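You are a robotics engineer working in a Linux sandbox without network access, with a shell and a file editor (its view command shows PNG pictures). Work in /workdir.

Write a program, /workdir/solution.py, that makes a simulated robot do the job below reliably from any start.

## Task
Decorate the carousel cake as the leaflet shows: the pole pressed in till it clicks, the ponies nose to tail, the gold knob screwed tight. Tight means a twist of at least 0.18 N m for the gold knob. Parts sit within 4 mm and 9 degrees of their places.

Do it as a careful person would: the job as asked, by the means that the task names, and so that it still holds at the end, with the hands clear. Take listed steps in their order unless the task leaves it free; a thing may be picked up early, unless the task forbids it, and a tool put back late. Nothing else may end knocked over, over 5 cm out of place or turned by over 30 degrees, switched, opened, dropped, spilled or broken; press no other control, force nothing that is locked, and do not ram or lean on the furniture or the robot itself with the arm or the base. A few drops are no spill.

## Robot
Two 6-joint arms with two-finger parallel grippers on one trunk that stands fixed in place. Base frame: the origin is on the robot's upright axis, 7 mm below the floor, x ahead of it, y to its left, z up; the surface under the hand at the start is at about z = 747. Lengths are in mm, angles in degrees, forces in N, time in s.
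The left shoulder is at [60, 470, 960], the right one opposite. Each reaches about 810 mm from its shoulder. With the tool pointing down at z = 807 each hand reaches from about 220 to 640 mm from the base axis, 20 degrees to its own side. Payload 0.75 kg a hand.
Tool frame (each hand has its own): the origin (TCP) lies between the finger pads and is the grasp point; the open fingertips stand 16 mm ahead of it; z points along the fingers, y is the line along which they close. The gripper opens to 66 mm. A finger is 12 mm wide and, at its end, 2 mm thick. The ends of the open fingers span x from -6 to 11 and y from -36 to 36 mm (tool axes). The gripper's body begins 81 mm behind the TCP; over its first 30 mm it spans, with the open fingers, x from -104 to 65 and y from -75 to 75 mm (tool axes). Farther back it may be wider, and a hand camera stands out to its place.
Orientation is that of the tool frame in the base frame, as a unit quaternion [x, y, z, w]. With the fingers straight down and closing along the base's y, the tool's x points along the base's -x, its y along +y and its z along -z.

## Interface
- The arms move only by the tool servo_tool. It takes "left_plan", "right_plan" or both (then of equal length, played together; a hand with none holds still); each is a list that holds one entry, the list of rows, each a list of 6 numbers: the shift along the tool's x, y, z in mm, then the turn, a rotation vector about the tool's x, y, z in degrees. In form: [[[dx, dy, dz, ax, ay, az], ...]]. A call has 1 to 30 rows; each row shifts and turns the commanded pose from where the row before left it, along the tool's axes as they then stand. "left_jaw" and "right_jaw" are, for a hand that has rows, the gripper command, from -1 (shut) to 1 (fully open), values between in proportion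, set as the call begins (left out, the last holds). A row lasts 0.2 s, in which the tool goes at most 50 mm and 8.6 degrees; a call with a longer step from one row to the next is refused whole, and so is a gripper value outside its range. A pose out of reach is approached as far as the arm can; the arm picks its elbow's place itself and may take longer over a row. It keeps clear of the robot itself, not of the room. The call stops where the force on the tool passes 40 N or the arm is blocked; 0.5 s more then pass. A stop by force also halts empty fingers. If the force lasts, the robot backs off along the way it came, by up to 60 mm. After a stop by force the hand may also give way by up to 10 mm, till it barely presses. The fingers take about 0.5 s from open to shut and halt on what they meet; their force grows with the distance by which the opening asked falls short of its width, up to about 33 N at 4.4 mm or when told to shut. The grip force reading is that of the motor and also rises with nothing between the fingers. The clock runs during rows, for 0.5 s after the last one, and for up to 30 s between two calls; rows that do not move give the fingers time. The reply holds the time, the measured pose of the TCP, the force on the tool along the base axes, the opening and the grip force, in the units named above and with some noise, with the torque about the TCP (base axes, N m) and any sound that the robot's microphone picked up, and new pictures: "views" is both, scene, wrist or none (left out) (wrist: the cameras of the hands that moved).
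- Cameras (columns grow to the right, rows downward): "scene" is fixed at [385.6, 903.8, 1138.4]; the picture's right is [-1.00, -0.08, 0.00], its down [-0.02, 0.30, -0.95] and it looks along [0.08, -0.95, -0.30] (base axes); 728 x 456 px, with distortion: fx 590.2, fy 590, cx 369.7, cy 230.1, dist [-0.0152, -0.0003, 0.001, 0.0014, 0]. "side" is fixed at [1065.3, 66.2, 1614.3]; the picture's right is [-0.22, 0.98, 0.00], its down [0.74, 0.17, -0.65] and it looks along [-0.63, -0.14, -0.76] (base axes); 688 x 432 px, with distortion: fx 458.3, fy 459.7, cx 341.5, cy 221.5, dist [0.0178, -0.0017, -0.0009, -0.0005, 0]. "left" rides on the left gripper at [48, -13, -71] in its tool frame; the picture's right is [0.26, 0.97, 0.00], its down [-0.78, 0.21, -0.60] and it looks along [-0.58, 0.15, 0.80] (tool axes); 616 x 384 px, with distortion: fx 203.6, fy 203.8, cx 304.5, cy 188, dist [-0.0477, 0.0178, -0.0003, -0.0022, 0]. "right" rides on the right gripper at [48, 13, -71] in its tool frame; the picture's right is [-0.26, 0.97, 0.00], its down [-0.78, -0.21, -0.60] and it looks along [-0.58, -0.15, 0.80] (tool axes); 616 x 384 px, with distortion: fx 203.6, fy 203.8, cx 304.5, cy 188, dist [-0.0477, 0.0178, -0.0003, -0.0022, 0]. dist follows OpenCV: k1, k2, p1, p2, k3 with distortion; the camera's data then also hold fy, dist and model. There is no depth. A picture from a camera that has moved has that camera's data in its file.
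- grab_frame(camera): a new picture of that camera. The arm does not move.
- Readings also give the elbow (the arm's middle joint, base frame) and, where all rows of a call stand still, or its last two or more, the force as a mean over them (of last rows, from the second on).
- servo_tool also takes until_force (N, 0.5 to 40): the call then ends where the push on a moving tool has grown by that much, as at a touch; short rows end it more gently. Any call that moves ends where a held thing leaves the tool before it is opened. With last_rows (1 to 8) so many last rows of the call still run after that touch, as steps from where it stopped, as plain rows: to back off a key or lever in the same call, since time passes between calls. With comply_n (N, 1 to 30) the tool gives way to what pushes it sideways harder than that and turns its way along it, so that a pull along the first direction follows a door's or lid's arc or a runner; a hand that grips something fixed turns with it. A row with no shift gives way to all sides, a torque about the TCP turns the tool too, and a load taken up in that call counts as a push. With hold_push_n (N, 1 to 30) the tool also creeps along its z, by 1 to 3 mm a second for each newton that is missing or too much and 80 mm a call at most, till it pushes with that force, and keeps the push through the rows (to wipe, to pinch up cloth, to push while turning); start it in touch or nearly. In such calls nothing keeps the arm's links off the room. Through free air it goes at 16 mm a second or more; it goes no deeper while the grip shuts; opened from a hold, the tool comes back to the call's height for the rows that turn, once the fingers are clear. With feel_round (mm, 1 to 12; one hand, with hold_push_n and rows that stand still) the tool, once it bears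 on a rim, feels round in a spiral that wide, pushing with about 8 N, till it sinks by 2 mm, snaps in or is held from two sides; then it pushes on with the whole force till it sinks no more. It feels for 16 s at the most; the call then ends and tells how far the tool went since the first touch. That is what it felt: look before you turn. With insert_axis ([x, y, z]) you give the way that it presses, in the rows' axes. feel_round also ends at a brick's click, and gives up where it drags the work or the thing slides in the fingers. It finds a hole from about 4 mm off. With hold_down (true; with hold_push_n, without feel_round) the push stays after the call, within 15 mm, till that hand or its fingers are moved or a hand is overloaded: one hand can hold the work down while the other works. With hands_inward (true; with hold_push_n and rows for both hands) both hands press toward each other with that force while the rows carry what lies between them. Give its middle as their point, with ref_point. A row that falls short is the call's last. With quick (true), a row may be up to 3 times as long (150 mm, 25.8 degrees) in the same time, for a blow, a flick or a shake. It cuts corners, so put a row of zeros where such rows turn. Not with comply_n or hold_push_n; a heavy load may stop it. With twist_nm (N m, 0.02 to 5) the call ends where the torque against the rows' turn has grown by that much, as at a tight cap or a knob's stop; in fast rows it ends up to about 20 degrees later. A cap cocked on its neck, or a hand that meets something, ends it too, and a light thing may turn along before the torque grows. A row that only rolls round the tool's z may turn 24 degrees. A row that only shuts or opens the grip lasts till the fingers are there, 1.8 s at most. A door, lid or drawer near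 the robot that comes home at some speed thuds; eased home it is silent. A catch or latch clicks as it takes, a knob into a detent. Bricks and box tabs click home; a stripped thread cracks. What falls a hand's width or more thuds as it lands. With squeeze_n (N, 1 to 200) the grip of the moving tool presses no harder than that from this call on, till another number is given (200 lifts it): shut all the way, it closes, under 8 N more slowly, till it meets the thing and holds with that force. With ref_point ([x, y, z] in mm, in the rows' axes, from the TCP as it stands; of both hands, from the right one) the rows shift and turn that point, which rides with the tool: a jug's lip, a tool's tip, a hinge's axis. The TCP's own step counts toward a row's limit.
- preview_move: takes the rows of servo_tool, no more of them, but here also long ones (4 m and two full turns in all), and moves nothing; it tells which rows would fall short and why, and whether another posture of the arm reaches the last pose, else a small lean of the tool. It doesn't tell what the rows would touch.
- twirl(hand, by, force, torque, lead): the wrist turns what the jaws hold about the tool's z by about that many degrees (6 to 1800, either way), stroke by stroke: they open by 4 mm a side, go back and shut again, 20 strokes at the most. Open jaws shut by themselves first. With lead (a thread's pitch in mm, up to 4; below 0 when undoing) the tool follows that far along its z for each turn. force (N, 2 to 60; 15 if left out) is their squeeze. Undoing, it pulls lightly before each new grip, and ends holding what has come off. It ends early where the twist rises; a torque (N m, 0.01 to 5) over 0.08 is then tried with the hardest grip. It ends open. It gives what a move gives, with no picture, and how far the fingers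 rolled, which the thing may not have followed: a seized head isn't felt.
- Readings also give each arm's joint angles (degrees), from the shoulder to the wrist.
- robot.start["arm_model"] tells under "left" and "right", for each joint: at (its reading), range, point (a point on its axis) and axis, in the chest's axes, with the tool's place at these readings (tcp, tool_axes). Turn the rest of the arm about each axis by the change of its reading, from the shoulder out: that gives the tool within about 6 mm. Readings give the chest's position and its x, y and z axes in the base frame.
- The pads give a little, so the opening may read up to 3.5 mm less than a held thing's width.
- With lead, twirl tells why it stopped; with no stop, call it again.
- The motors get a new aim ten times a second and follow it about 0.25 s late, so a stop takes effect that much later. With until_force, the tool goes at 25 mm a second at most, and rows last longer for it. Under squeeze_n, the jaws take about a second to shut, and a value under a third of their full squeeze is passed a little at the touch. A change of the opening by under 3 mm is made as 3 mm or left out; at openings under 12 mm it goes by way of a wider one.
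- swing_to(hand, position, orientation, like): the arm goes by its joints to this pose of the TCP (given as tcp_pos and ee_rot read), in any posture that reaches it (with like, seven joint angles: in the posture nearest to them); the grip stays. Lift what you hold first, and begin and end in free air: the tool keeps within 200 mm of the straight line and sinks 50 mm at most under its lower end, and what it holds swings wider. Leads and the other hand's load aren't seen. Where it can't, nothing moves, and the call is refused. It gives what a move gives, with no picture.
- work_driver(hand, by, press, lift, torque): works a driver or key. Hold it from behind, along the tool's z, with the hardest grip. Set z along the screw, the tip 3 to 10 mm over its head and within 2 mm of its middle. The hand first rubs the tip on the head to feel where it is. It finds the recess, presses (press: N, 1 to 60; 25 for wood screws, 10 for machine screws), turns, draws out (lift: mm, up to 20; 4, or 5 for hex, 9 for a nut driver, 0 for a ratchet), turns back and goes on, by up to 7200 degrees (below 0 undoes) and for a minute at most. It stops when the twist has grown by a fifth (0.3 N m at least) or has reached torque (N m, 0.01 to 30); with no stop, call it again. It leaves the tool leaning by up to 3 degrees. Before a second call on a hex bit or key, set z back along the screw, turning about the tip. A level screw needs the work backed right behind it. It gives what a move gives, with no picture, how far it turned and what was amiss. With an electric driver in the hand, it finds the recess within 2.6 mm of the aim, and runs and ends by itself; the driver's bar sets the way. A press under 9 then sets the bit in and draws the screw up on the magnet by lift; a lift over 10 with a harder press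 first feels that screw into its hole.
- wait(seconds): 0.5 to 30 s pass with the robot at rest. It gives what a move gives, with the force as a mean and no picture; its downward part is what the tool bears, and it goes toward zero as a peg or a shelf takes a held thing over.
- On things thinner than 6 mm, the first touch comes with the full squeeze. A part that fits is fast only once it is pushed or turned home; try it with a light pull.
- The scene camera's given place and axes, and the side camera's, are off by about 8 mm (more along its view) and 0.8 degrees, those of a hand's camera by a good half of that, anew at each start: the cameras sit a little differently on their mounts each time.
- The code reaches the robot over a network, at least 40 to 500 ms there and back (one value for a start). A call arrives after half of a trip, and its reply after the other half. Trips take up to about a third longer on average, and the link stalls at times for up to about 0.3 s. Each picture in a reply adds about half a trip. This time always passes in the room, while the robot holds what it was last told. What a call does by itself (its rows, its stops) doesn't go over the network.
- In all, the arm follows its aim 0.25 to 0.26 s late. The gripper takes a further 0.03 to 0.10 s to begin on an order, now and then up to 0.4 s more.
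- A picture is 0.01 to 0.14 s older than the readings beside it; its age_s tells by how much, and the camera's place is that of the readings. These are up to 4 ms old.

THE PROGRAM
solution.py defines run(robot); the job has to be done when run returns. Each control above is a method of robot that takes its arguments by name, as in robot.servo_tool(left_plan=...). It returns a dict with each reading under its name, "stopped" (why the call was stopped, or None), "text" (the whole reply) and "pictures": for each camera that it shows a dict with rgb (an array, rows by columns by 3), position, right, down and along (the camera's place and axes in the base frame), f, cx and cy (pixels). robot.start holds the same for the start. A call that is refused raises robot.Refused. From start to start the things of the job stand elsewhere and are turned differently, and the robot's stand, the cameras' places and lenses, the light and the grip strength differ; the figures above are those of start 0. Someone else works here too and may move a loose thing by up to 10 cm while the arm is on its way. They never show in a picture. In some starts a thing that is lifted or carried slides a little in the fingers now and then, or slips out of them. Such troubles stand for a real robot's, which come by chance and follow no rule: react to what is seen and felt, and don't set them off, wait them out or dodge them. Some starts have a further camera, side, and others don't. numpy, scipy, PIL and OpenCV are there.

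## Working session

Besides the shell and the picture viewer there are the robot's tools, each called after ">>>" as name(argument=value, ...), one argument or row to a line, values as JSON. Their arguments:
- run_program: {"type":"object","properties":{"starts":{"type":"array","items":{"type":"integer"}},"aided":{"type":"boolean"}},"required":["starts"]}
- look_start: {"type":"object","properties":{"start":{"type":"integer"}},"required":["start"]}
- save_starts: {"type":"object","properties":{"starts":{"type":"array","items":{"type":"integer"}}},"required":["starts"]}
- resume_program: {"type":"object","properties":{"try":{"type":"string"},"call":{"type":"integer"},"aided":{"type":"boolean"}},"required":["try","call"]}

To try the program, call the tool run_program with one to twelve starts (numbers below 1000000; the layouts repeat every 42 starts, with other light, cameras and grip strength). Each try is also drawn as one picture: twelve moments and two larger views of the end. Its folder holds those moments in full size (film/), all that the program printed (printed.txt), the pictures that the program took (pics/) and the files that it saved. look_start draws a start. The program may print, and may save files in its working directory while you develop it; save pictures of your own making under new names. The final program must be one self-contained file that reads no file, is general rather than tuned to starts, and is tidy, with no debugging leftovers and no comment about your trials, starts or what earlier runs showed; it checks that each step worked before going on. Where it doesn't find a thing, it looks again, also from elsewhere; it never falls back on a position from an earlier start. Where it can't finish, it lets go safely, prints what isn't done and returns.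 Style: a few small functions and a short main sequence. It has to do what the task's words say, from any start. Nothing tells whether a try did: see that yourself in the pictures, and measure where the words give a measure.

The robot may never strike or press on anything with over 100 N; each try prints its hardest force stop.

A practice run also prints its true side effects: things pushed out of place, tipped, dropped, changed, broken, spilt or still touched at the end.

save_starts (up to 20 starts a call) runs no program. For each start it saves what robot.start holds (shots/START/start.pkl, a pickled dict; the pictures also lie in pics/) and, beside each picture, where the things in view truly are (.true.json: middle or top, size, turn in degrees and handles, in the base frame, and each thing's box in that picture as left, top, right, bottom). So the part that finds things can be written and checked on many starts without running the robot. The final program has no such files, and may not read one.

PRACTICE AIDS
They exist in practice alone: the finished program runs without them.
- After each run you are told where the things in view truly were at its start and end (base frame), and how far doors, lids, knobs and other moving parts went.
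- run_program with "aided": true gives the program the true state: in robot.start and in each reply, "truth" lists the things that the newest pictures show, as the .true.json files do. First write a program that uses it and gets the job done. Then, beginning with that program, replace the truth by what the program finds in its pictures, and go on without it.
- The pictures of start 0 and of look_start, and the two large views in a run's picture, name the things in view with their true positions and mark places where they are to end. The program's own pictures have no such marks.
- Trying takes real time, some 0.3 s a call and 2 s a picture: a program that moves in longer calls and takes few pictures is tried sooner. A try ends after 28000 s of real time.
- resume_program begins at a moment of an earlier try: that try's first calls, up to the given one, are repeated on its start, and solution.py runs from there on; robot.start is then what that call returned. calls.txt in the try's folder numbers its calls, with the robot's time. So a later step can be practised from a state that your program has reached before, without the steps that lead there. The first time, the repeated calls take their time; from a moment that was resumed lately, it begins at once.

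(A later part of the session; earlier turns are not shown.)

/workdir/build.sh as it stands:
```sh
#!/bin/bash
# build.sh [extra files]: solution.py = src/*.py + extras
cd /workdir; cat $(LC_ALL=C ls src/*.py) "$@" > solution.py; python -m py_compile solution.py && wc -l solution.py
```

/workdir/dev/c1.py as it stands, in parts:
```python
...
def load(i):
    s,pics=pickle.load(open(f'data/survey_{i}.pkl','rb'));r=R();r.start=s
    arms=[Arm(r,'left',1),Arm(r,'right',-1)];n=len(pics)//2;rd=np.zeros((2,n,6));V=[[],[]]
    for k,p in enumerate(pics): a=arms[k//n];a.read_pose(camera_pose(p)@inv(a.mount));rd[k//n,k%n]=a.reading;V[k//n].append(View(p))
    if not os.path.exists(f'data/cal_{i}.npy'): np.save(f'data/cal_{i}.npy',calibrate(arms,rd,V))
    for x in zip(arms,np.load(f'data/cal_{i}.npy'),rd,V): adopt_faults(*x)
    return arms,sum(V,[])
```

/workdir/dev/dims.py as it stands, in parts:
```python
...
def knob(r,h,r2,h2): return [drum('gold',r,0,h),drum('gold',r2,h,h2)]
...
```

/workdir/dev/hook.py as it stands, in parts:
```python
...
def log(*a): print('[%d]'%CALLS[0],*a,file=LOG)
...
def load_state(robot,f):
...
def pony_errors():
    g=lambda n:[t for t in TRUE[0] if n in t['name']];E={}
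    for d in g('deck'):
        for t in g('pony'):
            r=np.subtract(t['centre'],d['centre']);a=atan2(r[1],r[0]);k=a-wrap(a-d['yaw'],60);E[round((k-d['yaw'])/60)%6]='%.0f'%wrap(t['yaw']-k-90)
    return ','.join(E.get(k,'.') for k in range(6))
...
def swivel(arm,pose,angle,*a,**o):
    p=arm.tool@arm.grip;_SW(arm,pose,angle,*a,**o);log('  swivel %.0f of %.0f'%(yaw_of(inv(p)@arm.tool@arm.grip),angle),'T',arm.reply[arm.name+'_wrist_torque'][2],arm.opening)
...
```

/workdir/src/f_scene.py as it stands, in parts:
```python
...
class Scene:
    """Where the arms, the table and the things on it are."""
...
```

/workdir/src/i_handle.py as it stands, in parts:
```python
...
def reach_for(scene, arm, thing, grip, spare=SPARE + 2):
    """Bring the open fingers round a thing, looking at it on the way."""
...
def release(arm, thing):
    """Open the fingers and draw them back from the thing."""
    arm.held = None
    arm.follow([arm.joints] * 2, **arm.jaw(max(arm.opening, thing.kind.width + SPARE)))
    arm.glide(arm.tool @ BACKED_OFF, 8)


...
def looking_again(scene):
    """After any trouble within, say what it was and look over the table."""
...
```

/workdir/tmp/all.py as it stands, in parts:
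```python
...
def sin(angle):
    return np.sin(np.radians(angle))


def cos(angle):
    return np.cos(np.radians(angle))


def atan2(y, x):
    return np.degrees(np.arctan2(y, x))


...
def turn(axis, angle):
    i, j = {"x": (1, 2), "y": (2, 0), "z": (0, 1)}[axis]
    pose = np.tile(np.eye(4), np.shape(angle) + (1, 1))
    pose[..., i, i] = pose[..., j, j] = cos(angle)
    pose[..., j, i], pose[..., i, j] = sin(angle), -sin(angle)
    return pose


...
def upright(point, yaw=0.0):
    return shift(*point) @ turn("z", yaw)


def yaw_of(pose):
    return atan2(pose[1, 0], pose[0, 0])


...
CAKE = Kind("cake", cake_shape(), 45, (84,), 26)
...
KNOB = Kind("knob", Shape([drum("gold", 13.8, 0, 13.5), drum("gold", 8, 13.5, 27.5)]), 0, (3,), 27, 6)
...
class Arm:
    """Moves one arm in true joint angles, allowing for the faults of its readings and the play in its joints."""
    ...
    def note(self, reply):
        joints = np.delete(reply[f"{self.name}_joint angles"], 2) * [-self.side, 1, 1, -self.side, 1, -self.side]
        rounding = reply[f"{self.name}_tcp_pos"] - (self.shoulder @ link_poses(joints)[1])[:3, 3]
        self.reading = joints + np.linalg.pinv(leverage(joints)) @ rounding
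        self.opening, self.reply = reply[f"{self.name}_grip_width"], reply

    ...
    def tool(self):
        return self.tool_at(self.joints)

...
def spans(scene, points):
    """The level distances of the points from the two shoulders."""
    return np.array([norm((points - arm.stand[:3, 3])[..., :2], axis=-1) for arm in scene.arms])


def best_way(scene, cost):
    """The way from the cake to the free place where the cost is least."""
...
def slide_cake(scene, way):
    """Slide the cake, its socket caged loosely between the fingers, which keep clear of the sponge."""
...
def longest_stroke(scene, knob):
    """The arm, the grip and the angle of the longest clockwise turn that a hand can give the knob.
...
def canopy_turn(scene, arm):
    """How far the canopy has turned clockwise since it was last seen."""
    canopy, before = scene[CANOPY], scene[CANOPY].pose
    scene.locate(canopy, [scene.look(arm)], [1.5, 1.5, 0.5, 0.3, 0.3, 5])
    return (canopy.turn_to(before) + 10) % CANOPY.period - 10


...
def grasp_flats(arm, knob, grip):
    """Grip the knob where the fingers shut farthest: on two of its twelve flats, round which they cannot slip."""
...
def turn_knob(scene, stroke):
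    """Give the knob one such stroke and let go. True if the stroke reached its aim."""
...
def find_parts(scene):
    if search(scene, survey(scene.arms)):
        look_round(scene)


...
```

>>> run_program(
  starts=[437,445,456,458,436,453],
)

```text
start 437: the program ran to its end; ended at 819 s after 532 calls; force stops 0; side effects: none; picture: runs/091_start437/film.png
truly, at the start (base frame, mm): carousel ring cake middle [488.0, -27.0, 792.0], turned -87.0 degrees; carousel deck middle [558.0, 234.0, 755.0], turned -78.0 degrees; carousel barrel middle [743.0, -311.0, 783.0], turned -3.0 degrees; white sugar pony middle [622.0, -212.0, 792.0], turned -86.0 degrees; pink sugar pony middle [572.0, -294.0, 792.0], turned -86.0 degrees; white sugar pony middle [634.0, -367.0, 792.0], turned -86.0 degrees; pink sugar pony middle [628.0, -289.0, 792.0], turned -86.0 degrees; white sugar pony middle [578.0, -371.0, 792.0], turned -86.0 degrees; pink sugar pony middle [566.0, -216.0, 792.0], turned -86.0 degrees; striped canopy middle [369.0, 228.0, 765.0], turned -94.0 degrees; blue flag middle [531.0, 370.0, 779.0], turned -118.0 degrees; pink meringue middle [699.0, -266.0, 761.0], turned -164.0 degrees; yellow meringue middle [460.0, -239.0, 761.0], turned 84.0 degrees; pink meringue middle [408.0, -269.0, 761.0], turned -34.0 degrees; yellow meringue middle [424.0, -350.0, 761.0], turned -89.0 degrees; pink meringue middle [483.0, -336.0, 761.0], turned 59.0 degrees
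truly, at the end (base frame, mm): carousel ring cake middle [452.0, -14.0, 792.0], turned -87.0 degrees; carousel deck middle [452.0, -15.0, 858.0], turned -169.0 degrees; carousel barrel middle [452.0, -14.0, 901.0], turned -6.0 degrees; white sugar pony middle [622.0, -212.0, 792.0], turned -86.0 degrees; pink sugar pony middle [572.0, -294.0, 792.0], turned -86.0 degrees; white sugar pony middle [634.0, -367.0, 792.0], turned -86.0 degrees; pink sugar pony middle [628.0, -289.0, 792.0], turned -86.0 degrees; white sugar pony middle [578.0, -371.0, 792.0], turned -86.0 degrees; pink sugar pony middle [566.0, -216.0, 792.0], turned -86.0 degrees; striped canopy middle [452.0, -15.0, 955.0], turned 69.0 degrees; blue flag middle [532.0, 370.0, 778.0], turned -118.0 degrees; pink meringue middle [699.0, -266.0, 761.0], turned -164.0 degrees; yellow meringue middle [460.0, -239.0, 761.0], turned 84.0 degrees; pink meringue middle [408.0, -269.0, 761.0], turned -34.0 degrees; yellow meringue middle [424.0, -350.0, 761.0], turned -89.0 degrees; pink meringue middle [483.0, -336.0, 761.0], turned 59.0 degrees
5/0.2:STOP w26 c12 T-0.02>-0.19; 5/0.26:STOP w9 c4 T-0.02>-0.18; 5/0.32:STOP w4 c2 T-0.08>-0.37; 5/0.4:STOP w37 c28 T-0.16>-0.30;

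start 445: the program ran to its end; ended at 869 s after 573 calls; force stops 0; side effects: none; picture: runs/091_start445/film.png
truly, at the start (base frame, mm): carousel ring cake middle [447.0, -29.0, 780.0], turned -98.0 degrees; carousel deck middle [532.0, 261.0, 744.0], turned -94.0 degrees; carousel barrel middle [365.0, -371.0, 771.0], turned 144.0 degrees; white sugar pony middle [501.0, -235.0, 780.0], turned -93.0 degrees; pink sugar pony middle [441.0, -309.0, 780.0], turned -93.0 degrees; white sugar pony middle [492.0, -391.0, 780.0], turned -93.0 degrees; pink sugar pony middle [497.0, -313.0, 780.0], turned -93.0 degrees; white sugar pony middle [436.0, -387.0, 780.0], turned -93.0 degrees; pink sugar pony middle [446.0, -232.0, 780.0], turned -93.0 degrees; striped canopy middle [332.0, 303.0, 754.0], turned -97.0 degrees; blue flag middle [607.0, 376.0, 767.0], turned -101.0 degrees; pink meringue middle [364.0, -293.0, 750.0], turned -63.0 degrees; yellow meringue middle [288.0, -425.0, 750.0], turned 116.0 degrees; pink meringue middle [575.0, -243.0, 750.0], turned 137.0 degrees; yellow meringue middle [256.0, -244.0, 750.0], turned -134.0 degrees; pink meringue middle [382.0, -461.0, 750.0], turned -143.0 degrees
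truly, at the end (base frame, mm): carousel ring cake middle [413.0, -15.0, 780.0], turned -98.0 degrees; carousel deck middle [414.0, -16.0, 846.0], turned 121.0 degrees; carousel barrel middle [413.0, -15.0, 890.0], turned -113.0 degrees; white sugar pony middle [501.0, -235.0, 780.0], turned -93.0 degrees; pink sugar pony middle [441.0, -309.0, 780.0], turned -93.0 degrees; white sugar pony middle [492.0, -391.0, 780.0], turned -93.0 degrees; pink sugar pony middle [497.0, -313.0, 780.0], turned -93.0 degrees; white sugar pony middle [436.0, -387.0, 780.0], turned -93.0 degrees; pink sugar pony middle [446.0, -232.0, 780.0], turned -93.0 degrees; striped canopy middle [413.0, -15.0, 943.0], turned -77.0 degrees; blue flag middle [606.0, 376.0, 767.0], turned -101.0 degrees; pink meringue middle [364.0, -293.0, 750.0], turned -63.0 degrees; yellow meringue middle [288.0, -425.0, 750.0], turned 116.0 degrees; pink meringue middle [575.0, -243.0, 750.0], turned 137.0 degrees; yellow meringue middle [256.0, -244.0, 750.0], turned -134.0 degrees; pink meringue middle [382.0, -461.0, 750.0], turned -143.0 degrees
5/0.2:STOP w20 c12 T0.00>-0.22; 5/0.26:STOP w19 c10 T0.01>-0.09; 5/0.32:STOP w7 c3 T0.00>-0.21; 5/0.4:STOP w20 c15 T-0.10>-0.14;

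start 456: the program ran to its end; ended at 925 s after 575 calls; force stops 0; side effects: none; picture: runs/091_start456/film.png
truly, at the start (base frame, mm): carousel ring cake middle [517.0, -47.0, 792.0], turned -95.0 degrees; carousel deck middle [614.0, 201.0, 756.0], turned -85.0 degrees; carousel barrel middle [403.0, -558.0, 783.0], turned -155.0 degrees; white sugar pony middle [585.0, -290.0, 792.0], turned -93.0 degrees; pink sugar pony middle [526.0, -365.0, 792.0], turned -93.0 degrees; white sugar pony middle [578.0, -446.0, 792.0], turned -93.0 degrees; pink sugar pony middle [582.0, -368.0, 792.0], turned -93.0 degrees; white sugar pony middle [522.0, -443.0, 792.0], turned -93.0 degrees; pink sugar pony middle [529.0, -287.0, 792.0], turned -93.0 degrees; striped canopy middle [404.0, 233.0, 765.0], turned -94.0 degrees; blue flag middle [744.0, 320.0, 779.0], turned -100.0 degrees; pink meringue middle [453.0, -383.0, 762.0], turned -99.0 degrees; yellow meringue middle [389.0, -232.0, 762.0], turned -72.0 degrees; pink meringue middle [294.0, -375.0, 762.0], turned -135.0 degrees; yellow meringue middle [324.0, -216.0, 762.0], turned 89.0 degrees; pink meringue middle [473.0, -238.0, 762.0], turned 110.0 degrees
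truly, at the end (base frame, mm): carousel ring cake middle [481.0, -33.0, 792.0], turned -95.0 degrees; carousel deck middle [482.0, -33.0, 858.0], turned -160.0 degrees; carousel barrel middle [482.0, -33.0, 901.0], turned 114.0 degrees; white sugar pony middle [585.0, -290.0, 792.0], turned -93.0 degrees; pink sugar pony middle [526.0, -365.0, 792.0], turned -93.0 degrees; white sugar pony middle [578.0, -446.0, 792.0], turned -93.0 degrees; pink sugar pony middle [582.0, -368.0, 792.0], turned -93.0 degrees; white sugar pony middle [522.0, -443.0, 792.0], turned -93.0 degrees; pink sugar pony middle [529.0, -287.0, 792.0], turned -93.0 degrees; striped canopy middle [482.0, -33.0, 955.0], turned -57.0 degrees; blue flag middle [744.0, 320.0, 779.0], turned -100.0 degrees; pink meringue middle [453.0, -383.0, 762.0], turned -99.0 degrees; yellow meringue middle [389.0, -232.0, 762.0], turned -72.0 degrees; pink meringue middle [294.0, -375.0, 762.0], turned -135.0 degrees; yellow meringue middle [324.0, -216.0, 762.0], turned 89.0 degrees; pink meringue middle [473.0, -238.0, 762.0], turned 110.0 degrees
5/0.2:STOP w17 c7 T-0.03>-0.16; 5/0.26:STOP w24 c13 T0.05>-0.31; 5/0.32:STOP w10 c6 T0.05>-0.19; 5/0.4:STOP w8 c4 T-0.01>-0.17;

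start 458: the program ran to its end; ended at 846 s after 536 calls; force stops 0; side effects: none; picture: runs/091_start458/film.png
truly, at the start (base frame, mm): carousel ring cake middle [478.0, -4.0, 777.0], turned -86.0 degrees; carousel deck middle [534.0, 270.0, 740.0], turned -81.0 degrees; carousel barrel middle [467.0, -356.0, 768.0], turned -128.0 degrees; white sugar pony middle [617.0, -194.0, 777.0], turned -81.0 degrees; pink sugar pony middle [575.0, -280.0, 777.0], turned -81.0 degrees; white sugar pony middle [643.0, -348.0, 777.0], turned -81.0 degrees; pink sugar pony middle [630.0, -271.0, 777.0], turned -81.0 degrees; white sugar pony middle [587.0, -357.0, 777.0], turned -81.0 degrees; pink sugar pony middle [562.0, -203.0, 777.0], turned -81.0 degrees; striped canopy middle [347.0, 245.0, 750.0], turned -84.0 degrees; blue flag middle [540.0, 401.0, 764.0], turned -85.0 degrees; pink meringue middle [328.0, -194.0, 746.0], turned 22.0 degrees; yellow meringue middle [403.0, -317.0, 746.0], turned 104.0 degrees; pink meringue middle [392.0, -200.0, 746.0], turned 1.0 degrees; yellow meringue middle [408.0, -388.0, 746.0], turned 74.0 degrees; pink meringue middle [451.0, -197.0, 746.0], turned -136.0 degrees
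truly, at the end (base frame, mm): carousel ring cake middle [443.0, 4.0, 777.0], turned -85.0 degrees; carousel deck middle [444.0, 3.0, 843.0], turned 118.0 degrees; carousel barrel middle [443.0, 3.0, 886.0], turned -56.0 degrees; white sugar pony middle [617.0, -194.0, 777.0], turned -81.0 degrees; pink sugar pony middle [575.0, -280.0, 777.0], turned -81.0 degrees; white sugar pony middle [643.0, -348.0, 777.0], turned -81.0 degrees; pink sugar pony middle [630.0, -271.0, 777.0], turned -81.0 degrees; white sugar pony middle [587.0, -357.0, 777.0], turned -81.0 degrees; pink sugar pony middle [562.0, -203.0, 777.0], turned -81.0 degrees; striped canopy middle [443.0, 3.0, 940.0], turned 99.0 degrees; blue flag middle [539.0, 401.0, 763.0], turned -85.0 degrees; pink meringue middle [328.0, -194.0, 746.0], turned 22.0 degrees; yellow meringue middle [403.0, -317.0, 746.0], turned 104.0 degrees; pink meringue middle [392.0, -200.0, 746.0], turned 1.0 degrees; yellow meringue middle [408.0, -388.0, 746.0], turned 74.0 degrees; pink meringue middle [451.0, -197.0, 746.0], turned -136.0 degrees
5/0.2:STOP w21 c11 T0.00>-0.29; 5/0.26:STOP w36 c26 T-0.07>-0.38; 5/0.32:STOP w18 c14 T-0.07>-0.27; 5/0.4:STOP w21 c11 T-0.05>-0.24;

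start 436: the program ran to its end; ended at 851 s after 548 calls; force stops 0; side effects: none; picture: runs/091_start436/film.png
truly, at the start (base frame, mm): carousel ring cake middle [414.0, 40.0, 791.0], turned -88.0 degrees; carousel deck middle [498.0, 305.0, 754.0], turned -98.0 degrees; carousel barrel middle [370.0, -416.0, 782.0], turned -12.0 degrees; white sugar pony middle [497.0, -160.0, 791.0], turned -85.0 degrees; pink sugar pony middle [448.0, -242.0, 791.0], turned -85.0 degrees; white sugar pony middle [510.0, -316.0, 791.0], turned -85.0 degrees; pink sugar pony middle [503.0, -238.0, 791.0], turned -85.0 degrees; white sugar pony middle [454.0, -320.0, 791.0], turned -85.0 degrees; pink sugar pony middle [441.0, -165.0, 791.0], turned -85.0 degrees; striped canopy middle [294.0, 295.0, 764.0], turned -68.0 degrees; blue flag middle [516.0, 467.0, 778.0], turned -64.0 degrees; pink meringue middle [310.0, -187.0, 760.0], turned -13.0 degrees; yellow meringue middle [288.0, -238.0, 760.0], turned 35.0 degrees; pink meringue middle [492.0, -412.0, 760.0], turned 0.0 degrees; yellow meringue middle [634.0, -270.0, 760.0], turned 90.0 degrees; pink meringue middle [369.0, -210.0, 760.0], turned 30.0 degrees
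truly, at the end (base frame, mm): carousel ring cake middle [380.0, 25.0, 791.0], turned -88.0 degrees; carousel deck middle [381.0, 25.0, 857.0], turned 8.0 degrees; carousel barrel middle [380.0, 26.0, 900.0], turned 69.0 degrees; white sugar pony middle [497.0, -160.0, 791.0], turned -85.0 degrees; pink sugar pony middle [448.0, -242.0, 791.0], turned -85.0 degrees; white sugar pony middle [510.0, -316.0, 791.0], turned -85.0 degrees; pink sugar pony middle [503.0, -238.0, 791.0], turned -85.0 degrees; white sugar pony middle [454.0, -320.0, 791.0], turned -85.0 degrees; pink sugar pony middle [441.0, -165.0, 791.0], turned -85.0 degrees; striped canopy middle [380.0, 25.0, 954.0], turned -24.0 degrees; blue flag middle [516.0, 467.0, 778.0], turned -64.0 degrees; pink meringue middle [310.0, -187.0, 760.0], turned -13.0 degrees; yellow meringue middle [288.0, -238.0, 760.0], turned 35.0 degrees; pink meringue middle [492.0, -412.0, 760.0], turned 0.0 degrees; yellow meringue middle [634.0, -270.0, 760.0], turned 90.0 degrees; pink meringue middle [369.0, -210.0, 760.0], turned 30.0 degrees
5/0.2:STOP w10 c2 T-0.12>-0.20; 5/0.26:no w44 c31 T-0.14>0.17; 8.2/0.26:STOP w4 c2 T0.03>-0.16; 8.2/0.32:STOP w9 c5 T-0.09>-0.12; 8.2/0.4:STOP w16 c5 T-0.03>-0.18; ['snap', '']

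start 453: the program ran to its end; ended at 874 s after 500 calls; force stops 0; side effects: none; picture: runs/091_start453/film.png
truly, at the start (base frame, mm): carousel ring cake middle [466.0, -47.0, 779.0], turned -94.0 degrees; carousel deck middle [554.0, 211.0, 743.0], turned -89.0 degrees; carousel barrel middle [408.0, -303.0, 770.0], turned 69.0 degrees; white sugar pony middle [560.0, -269.0, 779.0], turned -93.0 degrees; pink sugar pony middle [500.0, -344.0, 779.0], turned -93.0 degrees; white sugar pony middle [552.0, -425.0, 779.0], turned -93.0 degrees; pink sugar pony middle [556.0, -347.0, 779.0], turned -93.0 degrees; white sugar pony middle [496.0, -422.0, 779.0], turned -93.0 degrees; pink sugar pony middle [504.0, -266.0, 779.0], turned -93.0 degrees; striped canopy middle [380.0, 261.0, 752.0], turned -93.0 degrees; blue flag middle [623.0, 337.0, 766.0], turned -79.0 degrees; pink meringue middle [422.0, -489.0, 749.0], turned -37.0 degrees; yellow meringue middle [288.0, -417.0, 749.0], turned 109.0 degrees; pink meringue middle [299.0, -300.0, 749.0], turned 78.0 degrees; yellow meringue middle [267.0, -466.0, 749.0], turned -150.0 degrees; pink meringue middle [499.0, -506.0, 749.0], turned -5.0 degrees
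truly, at the end (base frame, mm): carousel ring cake middle [427.0, -29.0, 779.0], turned -94.0 degrees; carousel deck middle [427.0, -29.0, 845.0], turned 175.0 degrees; carousel barrel middle [427.0, -28.0, 888.0], turned 145.0 degrees; white sugar pony middle [560.0, -269.0, 779.0], turned -93.0 degrees; pink sugar pony middle [500.0, -344.0, 779.0], turned -93.0 degrees; white sugar pony middle [552.0, -425.0, 779.0], turned -93.0 degrees; pink sugar pony middle [556.0, -347.0, 779.0], turned -93.0 degrees; white sugar pony middle [496.0, -422.0, 779.0], turned -93.0 degrees; pink sugar pony middle [504.0, -266.0, 779.0], turned -93.0 degrees; striped canopy middle [427.0, -29.0, 942.0], turned 52.0 degrees; blue flag middle [621.0, 337.0, 766.0], turned -79.0 degrees; pink meringue middle [422.0, -489.0, 749.0], turned -37.0 degrees; yellow meringue middle [288.0, -417.0, 749.0], turned 109.0 degrees; pink meringue middle [299.0, -300.0, 749.0], turned 78.0 degrees; yellow meringue middle [267.0, -466.0, 749.0], turned -150.0 degrees; pink meringue middle [499.0, -506.0, 749.0], turned -5.0 degrees
5/0.2:STOP w41 c26 T0.08>-0.35; 5/0.26:STOP w8 c3 T0.10>-0.18; 5/0.32:STOP w10 c4 T-0.13>-0.18; 5/0.4:STOP w27 c17 T0.00>-0.42;
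```

```bash
cd /workdir && grep -c "torque grew" runs/08[0-8]*/log.txt | grep -v ":0"; for r in runs/091*; do echo $r $(grep -A1 "stroke wind True" $r/log.txt | tail -1); done
cat > dev/tw2.py <<'EOF'


def _RUN(robot):
    import glob
    q=[np.delete(robot.start[f"{n}_joint angles"],2)*[-s,1,1,-s,1,-s] for n,s in(('left',1),('right',-1))]
    f=min(glob.glob('/workdir/runs/091*/state_*.pkl'),key=lambda f:norm(np.array([a[2] for a in pickle.load(open(f,'rb'))['arms']])-q))
    scene=load_state(robot,f);knob=scene[KNOB];C=[0]
    def stroke(step,thr,total=45):
        knob.pose=upright(knob.place);arm,grip,angle=longest_stroke(scene,knob);grip=turn("z",(75-angle)/2-45*(total<0))@grip
        T=lambda:arm.reply[arm.name+'_wrist_torque'][2]
        reach_for(scene,arm,knob,grip);pose=knob.pose=upright(knob.place);grasp_flats(arm,knob,grip)
        arm.note(robot.wait(seconds=2));C[0]+=canopy_turn(scene,arm);t0=T();p=arm.tool@arm.grip;f0=norm(arm.reply[arm.name+'_force'][:2])
        phase=(-yaw_of(arm.tool@turn('z',90))-C[0])%30
        swivel(arm,pose,-total,step,push=1.5,twist_nm=thr);stop=bool(arm.reply['stopped']);row=(arm.reply['stopped'] or '')[15:17];c=canopy_turn(scene,arm)
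        if total<0 and c>3: c-=45
        if total>0 and c<-3: c+=45
        C[0]+=c
        print(f"{step}/{thr}:{'STOP'+row if stop else 'no'} ph%.0f w%.0f c%.0f T%.2f>%.2f F%.0f>%.0f"%(phase,-yaw_of(inv(p)@arm.tool@arm.grip),c,t0,T(),f0,norm(arm.reply[arm.name+'_force'][:2])),end='; ')
        release(arm,knob);return stop
    exec(open('/workdir/tmp/plan.txt').read(),dict(stroke=stroke))
EOF
cat > tmp/plan.txt <<'EOF'
for thr in (.5,.42,.35,.29,.24,.2,.16):
    if stroke(5,thr): break
print()
for k in range(6): stroke(8,5,-45)
print()
for thr in (.2,.1,.03,.2): stroke(5,thr,30)
EOF
./build.sh dev/hook.py dev/tw2.py
```

```text
runs/091_start436 [394] STATE saved 974s
runs/091_start437 [421] STATE saved 1003s
runs/091_start445 [457] STATE saved 1031s
runs/091_start453 [391] STATE saved 996s
runs/091_start456 [440] STATE saved 1090s
runs/091_start458 [417] STATE saved 1018s
1954 solution.py
```

>>> resume_program(
  try="091_start453",
  call=391,
)

```text
start 453: the program ran to its end; ended at 1173 s after 345 calls; force stops 0; side effects: none; picture: runs/092_start453/film.png
truly, at the start (base frame, mm): carousel ring cake middle [466.0, -47.0, 779.0], turned -94.0 degrees; carousel deck middle [554.0, 211.0, 743.0], turned -89.0 degrees; carousel barrel middle [408.0, -303.0, 770.0], turned 69.0 degrees; white sugar pony middle [560.0, -269.0, 779.0], turned -93.0 degrees; pink sugar pony middle [500.0, -344.0, 779.0], turned -93.0 degrees; white sugar pony middle [552.0, -425.0, 779.0], turned -93.0 degrees; pink sugar pony middle [556.0, -347.0, 779.0], turned -93.0 degrees; white sugar pony middle [496.0, -422.0, 779.0], turned -93.0 degrees; pink sugar pony middle [504.0, -266.0, 779.0], turned -93.0 degrees; striped canopy middle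 [380.0, 261.0, 752.0], turned -93.0 degrees; blue flag middle [623.0, 337.0, 766.0], turned -79.0 degrees; pink meringue middle [422.0, -489.0, 749.0], turned -37.0 degrees; yellow meringue middle [288.0, -417.0, 749.0], turned 109.0 degrees; pink meringue middle [299.0, -300.0, 749.0], turned 78.0 degrees; yellow meringue middle [267.0, -466.0, 749.0], turned -150.0 degrees; pink meringue middle [499.0, -506.0, 749.0], turned -5.0 degrees
truly, at the end (base frame, mm): carousel ring cake middle [426.0, -29.0, 779.0], turned -94.0 degrees; carousel deck middle [426.0, -29.0, 845.0], turned -167.0 degrees; carousel barrel middle [426.0, -29.0, 888.0], turned 163.0 degrees; white sugar pony middle [560.0, -269.0, 779.0], turned -93.0 degrees; pink sugar pony middle [500.0, -344.0, 779.0], turned -93.0 degrees; white sugar pony middle [552.0, -425.0, 779.0], turned -93.0 degrees; pink sugar pony middle [556.0, -347.0, 779.0], turned -93.0 degrees; white sugar pony middle [496.0, -422.0, 779.0], turned -93.0 degrees; pink sugar pony middle [504.0, -266.0, 779.0], turned -93.0 degrees; striped canopy middle [426.0, -29.0, 942.0], turned 71.0 degrees; blue flag middle [621.0, 337.0, 766.0], turned -79.0 degrees; pink meringue middle [422.0, -489.0, 749.0], turned -37.0 degrees; yellow meringue middle [288.0, -417.0, 749.0], turned 109.0 degrees; pink meringue middle [299.0, -300.0, 749.0], turned 78.0 degrees; yellow meringue middle [267.0, -466.0, 749.0], turned -150.0 degrees; pink meringue middle [499.0, -506.0, 749.0], turned -5.0 degrees
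5/0.5:no ph25 w45 c24 T0.06>0.20 F13>14; 5/0.42:STOP7  ph26 w25 c16 T-0.08>-0.17 F8>6; 
8/5:no ph6 w-45 c-9 T-0.07>-0.20 F9>14; 8/5:no ph19 w-45 c-0 T-0.10>-0.16 F15>13; 8/5:no ph18 w-45 c0 T-0.08>-0.14 F12>12; 8/5:no ph20 w-45 c0 T-0.10>-0.13 F15>11; 8/5:no ph18 w-45 c0 T-0.07>-0.14 F9>13; 8/5:no ph19 w-45 c0 T0.09>-0.13 F2>12; 
5/0.2:no ph4 w30 c0 T0.11>0.10 F12>14; 5/0.1:no ph27 w30 c0 T0.01>0.10 F5>12; 5/0.03:no ph17 w30 c0 T-0.13>0.12 F13>9; 5/0.2:no ph5 w29 c-0 T-0.10>0.12 F9>15;
```

>>> resume_program(
  try="091_start436",
  call=394,
)

```text
start 436: the program ran to its end; ended at 1195 s after 463 calls; force stops 0; side effects: none; picture: runs/093_start436/film.png
truly, at the start (base frame, mm): carousel ring cake middle [414.0, 40.0, 791.0], turned -88.0 degrees; carousel deck middle [498.0, 305.0, 754.0], turned -98.0 degrees; carousel barrel middle [370.0, -416.0, 782.0], turned -12.0 degrees; white sugar pony middle [497.0, -160.0, 791.0], turned -85.0 degrees; pink sugar pony middle [448.0, -242.0, 791.0], turned -85.0 degrees; white sugar pony middle [510.0, -316.0, 791.0], turned -85.0 degrees; pink sugar pony middle [503.0, -238.0, 791.0], turned -85.0 degrees; white sugar pony middle [454.0, -320.0, 791.0], turned -85.0 degrees; pink sugar pony middle [441.0, -165.0, 791.0], turned -85.0 degrees; striped canopy middle [294.0, 295.0, 764.0], turned -68.0 degrees; blue flag middle [516.0, 467.0, 778.0], turned -64.0 degrees; pink meringue middle [310.0, -187.0, 760.0], turned -13.0 degrees; yellow meringue middle [288.0, -238.0, 760.0], turned 35.0 degrees; pink meringue middle [492.0, -412.0, 760.0], turned 0.0 degrees; yellow meringue middle [634.0, -270.0, 760.0], turned 90.0 degrees; pink meringue middle [369.0, -210.0, 760.0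], turned 30.0 degrees
truly, at the end (base frame, mm): carousel ring cake middle [380.0, 26.0, 791.0], turned -89.0 degrees; carousel deck middle [380.0, 26.0, 857.0], turned -1.0 degrees; carousel barrel middle [379.0, 26.0, 900.0], turned 61.0 degrees; white sugar pony middle [497.0, -160.0, 791.0], turned -85.0 degrees; pink sugar pony middle [448.0, -242.0, 791.0], turned -85.0 degrees; white sugar pony middle [510.0, -316.0, 791.0], turned -85.0 degrees; pink sugar pony middle [503.0, -238.0, 791.0], turned -85.0 degrees; white sugar pony middle [454.0, -320.0, 791.0], turned -85.0 degrees; pink sugar pony middle [441.0, -165.0, 791.0], turned -85.0 degrees; striped canopy middle [379.0, 26.0, 954.0], turned -32.0 degrees; blue flag middle [516.0, 467.0, 778.0], turned -64.0 degrees; pink meringue middle [310.0, -187.0, 760.0], turned -13.0 degrees; yellow meringue middle [288.0, -238.0, 760.0], turned 35.0 degrees; pink meringue middle [492.0, -412.0, 760.0], turned 0.0 degrees; yellow meringue middle [634.0, -270.0, 760.0], turned 90.0 degrees; pink meringue middle [369.0, -210.0, 760.0], turned 30.0 degrees
5/0.5:no ph4 w44 c28 T-0.01>0.21 F25>17; 5/0.42:no ph2 w44 c29 T0.05>0.17 F23>10; 5/0.35:STOP3  ph26 w3 c2 T-0.12>-0.14 F11>19; 
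8/5:no ph10 w-44 c-6 T-0.08>-0.12 F21>11; 8/5:no ph18 w-45 c-0 T-0.10>-0.14 F15>9; 8/5:no ph20 w-45 c-0 T0.01>-0.11 F23>17; 8/5:no ph20 w-45 c-0 T0.05>-0.12 F8>1; 8/5:no ph19 w-45 c-0 T-0.09>-0.13 F14>8; 8/5:no ph20 w-45 c-0 T0.02>-0.14 F14>19; 
5/0.2:no ph5 w29 c0 T-0.13>0.10 F5>7; 5/0.1:no ph28 w29 c0 T-0.07>0.11 F18>4; 5/0.03:no ph15 w30 c0 T-0.06>0.13 F20>8; 5/0.2:no ph6 w29 c0 T-0.07>0.10 F8>12;
```

```bash
cd /workdir && cat > tmp/oct.py <<'EOF'
import glob,re,numpy as np
R=[]
for f in sorted(glob.glob('runs/0[89]*/log.txt')):
    W=[]
    for l in open(f):
        if 'STROKE' in l or 'PLAN' in l: W=[]
        if 'grasp opening' in l: W.append(float(l.split()[-1]))
        if 'swivel' in l and len(W)==4: R.append(W+[float(l.split()[-1])]);W=[]
R=np.array(R);print(len(R));r=np.radians;A=np.array([0,-10,-20.])
a4=np.degrees(np.arctan2(-R[:,:3]@np.sin(r(12*A)),-R[:,:3]@np.cos(r(12*A))))/12%-30
ang=np.c_[np.tile(A,(len(R),1)),a4]
for P in (30,36,45,60):
    best=[]
    for lo in np.arange(24.6,25.8,.1):
      for hi in np.arange(26.4,27.3,.1):
        ph=np.arange(0,P,.5)[:,None,None];u=((ang-ph)%P-P/2)/(P/2);m=hi-(hi-lo)*u**2
        best.append((np.sqrt(((m-R[:,:4])**2).mean(2).min(0).mean()),lo,hi))
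    print(P,np.round(min(best),2))
print(np.c_[R,a4.round()][:40]);print(np.percentile(R[:,3],[5,25,50,75,95]),np.percentile(R[:,4],[5,25,50,75,95]))
EOF
python tmp/oct.py
```

```text
90
30 [ 0.27 25.3  26.7 ]
36 [ 0.19 25.2  26.7 ]
45 [ 0.14 25.1  26.8 ]
60 [ 0.17 25.2  26.9 ]
[[ 26.5  26.8  26.5  26.   25.5 -25. ]
 [ 26.   25.7  26.6  25.5  25.5  -7. ]
 [ 26.6  26.9  26.2  25.9  25.3 -22. ]
 [ 26.8  26.6  25.6  25.7  25.4 -19. ]
 [ 25.8  26.6  26.9  25.8  25.8  -1. ]
 [ 26.   26.8  26.8  26.   25.5 -30. ]
 [ 26.8  27.   26.2  26.   25.5 -21. ]
 [ 25.7  25.7  26.6  25.3  25.5  -5. ]
 [ 26.6  25.9  25.6  25.6  25.6 -16. ]
 [ 26.5  25.5  26.   25.5  25.5 -13. ]
 [ 25.9  25.6  26.5  25.4  25.4  -7. ]
 [ 25.4  26.5  26.9  25.4  25.4  -1. ]
 [ 26.3  26.8  26.5  25.8  25.  -27. ]
 [ 26.7  26.7  25.9  25.7  25.1 -20. ]
 [ 26.1  26.8  26.8  25.9  25.5 -30. ]
 [ 26.8  26.8  25.8  25.8  25.4 -20. ]
 [ 27.   26.3  25.6  25.6  25.6 -18. ]
 [ 26.8  26.   25.4  25.4  25.4 -17. ]
 [ 25.8  25.8  26.7  25.5  25.5  -5. ]
 [ 26.4  25.6  25.6  25.2  25.6 -15. ]
 [ 26.7  26.7  25.8  25.8  25.5 -20. ]
 [ 25.4  26.1  26.9  25.4  25.7  -3. ]
 [ 25.5  26.2  26.9  25.5  25.8  -2. ]
 [ 25.9  25.6  26.6  25.6  25.6  -6. ]
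 [ 26.2  25.7  26.4  25.2  25.2  -9. ]
 [ 25.7  26.   26.9  25.5  25.7  -4. ]
 [ 26.8  26.5  25.7  26.   25.5 -19. ]
 [ 26.6  26.9  26.3  26.   25.3 -23. ]
 [ 26.7  27.   26.4  26.1  25.5 -23. ]
 [ 25.8  26.9  26.9  25.8  25.5 -30. ]
 [ 26.4  25.5  25.8  25.5  25.2 -13. ]
 [ 26.6  26.9  26.   26.   25.5 -22. ]
 [ 26.9  26.5  25.5  25.8  25.5 -19. ]
 [ 25.5  26.2  26.8  25.5  25.5  -2. ]
 [ 25.5  26.1  26.7  25.5  25.5  -2. ]
 [ 26.2  25.7  26.5  25.4  25.4  -8. ]
 [ 26.2  26.8  26.4  25.8  25.5 -27. ]
 [ 26.8  26.8  26.   26.   25.5 -20. ]
 [ 25.5  26.3  26.8  25.5  25.5  -2. ]
 [ 26.5  25.6  25.9  25.4  25.4 -13. ]]
[25.2   25.425 25.5   25.8   26.   ] [25.145 25.3   25.5   25.5   25.755]
```

```bash
cd /workdir && python - <<'EOF'
from dev.ed import sub
sub('src/j_*','two of its twelve flats','two of its eight flats')
sub('src/j_*','np.array([0, -10, -20])','np.array([-7.5, -22.5, -37.5])')
sub('src/j_*','atan2(-widths @ sin(12 * angles), -widths @ cos(12 * angles)) / 12 % -30','atan2(-widths @ sin(8 * angles), -widths @ cos(8 * angles)) / 8 % -45')
sub('src/j_*','(75 - angle) / 2','(90 - angle) / 2')
EOF
grep -h STROKE runs/08[0-8]*/log.txt | awk '{print $NF}' | sort -n | uniq -c | tr -s ' \n' ' '
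cat > dev/tw3.py <<'EOF'


def _RUN(robot):
    scene = Scene([Arm(robot, "left", 1), Arm(robot, "right", -1)])
    find_parts(scene);home=scene[CAKE].place
    way=best_way(scene,lambda p:spans(scene,p).max(0)+100*np.maximum(norm(p-home,axis=1)-38,0))
    if norm(way)>15:
        with looking_again(scene): slide_cake(scene,way)
    for step in (set_pole,set_deck,set_barrel,set_ponies,set_canopy,screw_knob): step(scene)
    knob=scene[KNOB]
    def E():
        robot.grab_frame(camera='scene');return np.array([np.nan if x=='.' else float(x) for x in pony_errors().split(',')])
    def stroke(step,thr,total):
        knob.pose=upright(knob.place);arm,grip,angle=longest_stroke(scene,knob);grip=turn("z",(90-angle)/2-45*(total<0))@grip
        reach_for(scene,arm,knob,grip);pose=knob.pose=upright(knob.place);grasp_flats(arm,knob,grip);o=arm.opening
        canopy_turn(scene,arm);p=arm.tool@arm.grip;e=E() if total>0 else 0
        swivel(arm,pose,-total,step,push=1.5,twist_nm=thr);stop=bool(arm.reply['stopped']);c=canopy_turn(scene,arm)
        if total<0 and c>3: c-=45
        if total>0 and c<-3: c+=45
        w=-yaw_of(inv(p)@arm.tool@arm.grip)
        if total>0: print(f"\n{step}: c%.0f o%.1f drift %.0f"%(c,arm.opening,np.nanmax(abs(E()-e))),end=' ')
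        elif thr<1: print(f"undo {thr}:{'STOP' if stop else 'no'} w%.0f c%.0f"%(w,c),end=' ')
        release(arm,knob);return stop
    thr={5:.2,8.2:.26}
    for k in range(4):
        v=(5,8.2)[k%2];stroke(v,5,44.9 if v==5 else 49)
        stop=stroke(8,thr[v],-39);thr[v]=round(thr[v]+(.08 if stop else -.06),2)
        if k<3:
            if stop: stroke(8,5,-39)
            any(turn_knob(scene, wind) for _ in range(3))
EOF
./build.sh dev/hook.py dev/tw3.py
```

```text
 32 105.0 31 112.5 13 120.0 80 127.5 61 135.0 35 142.5 29 150.0 23 157.5 19 165.0 12 172.5 38 322.5 34 330.0 1964 solution.py
```

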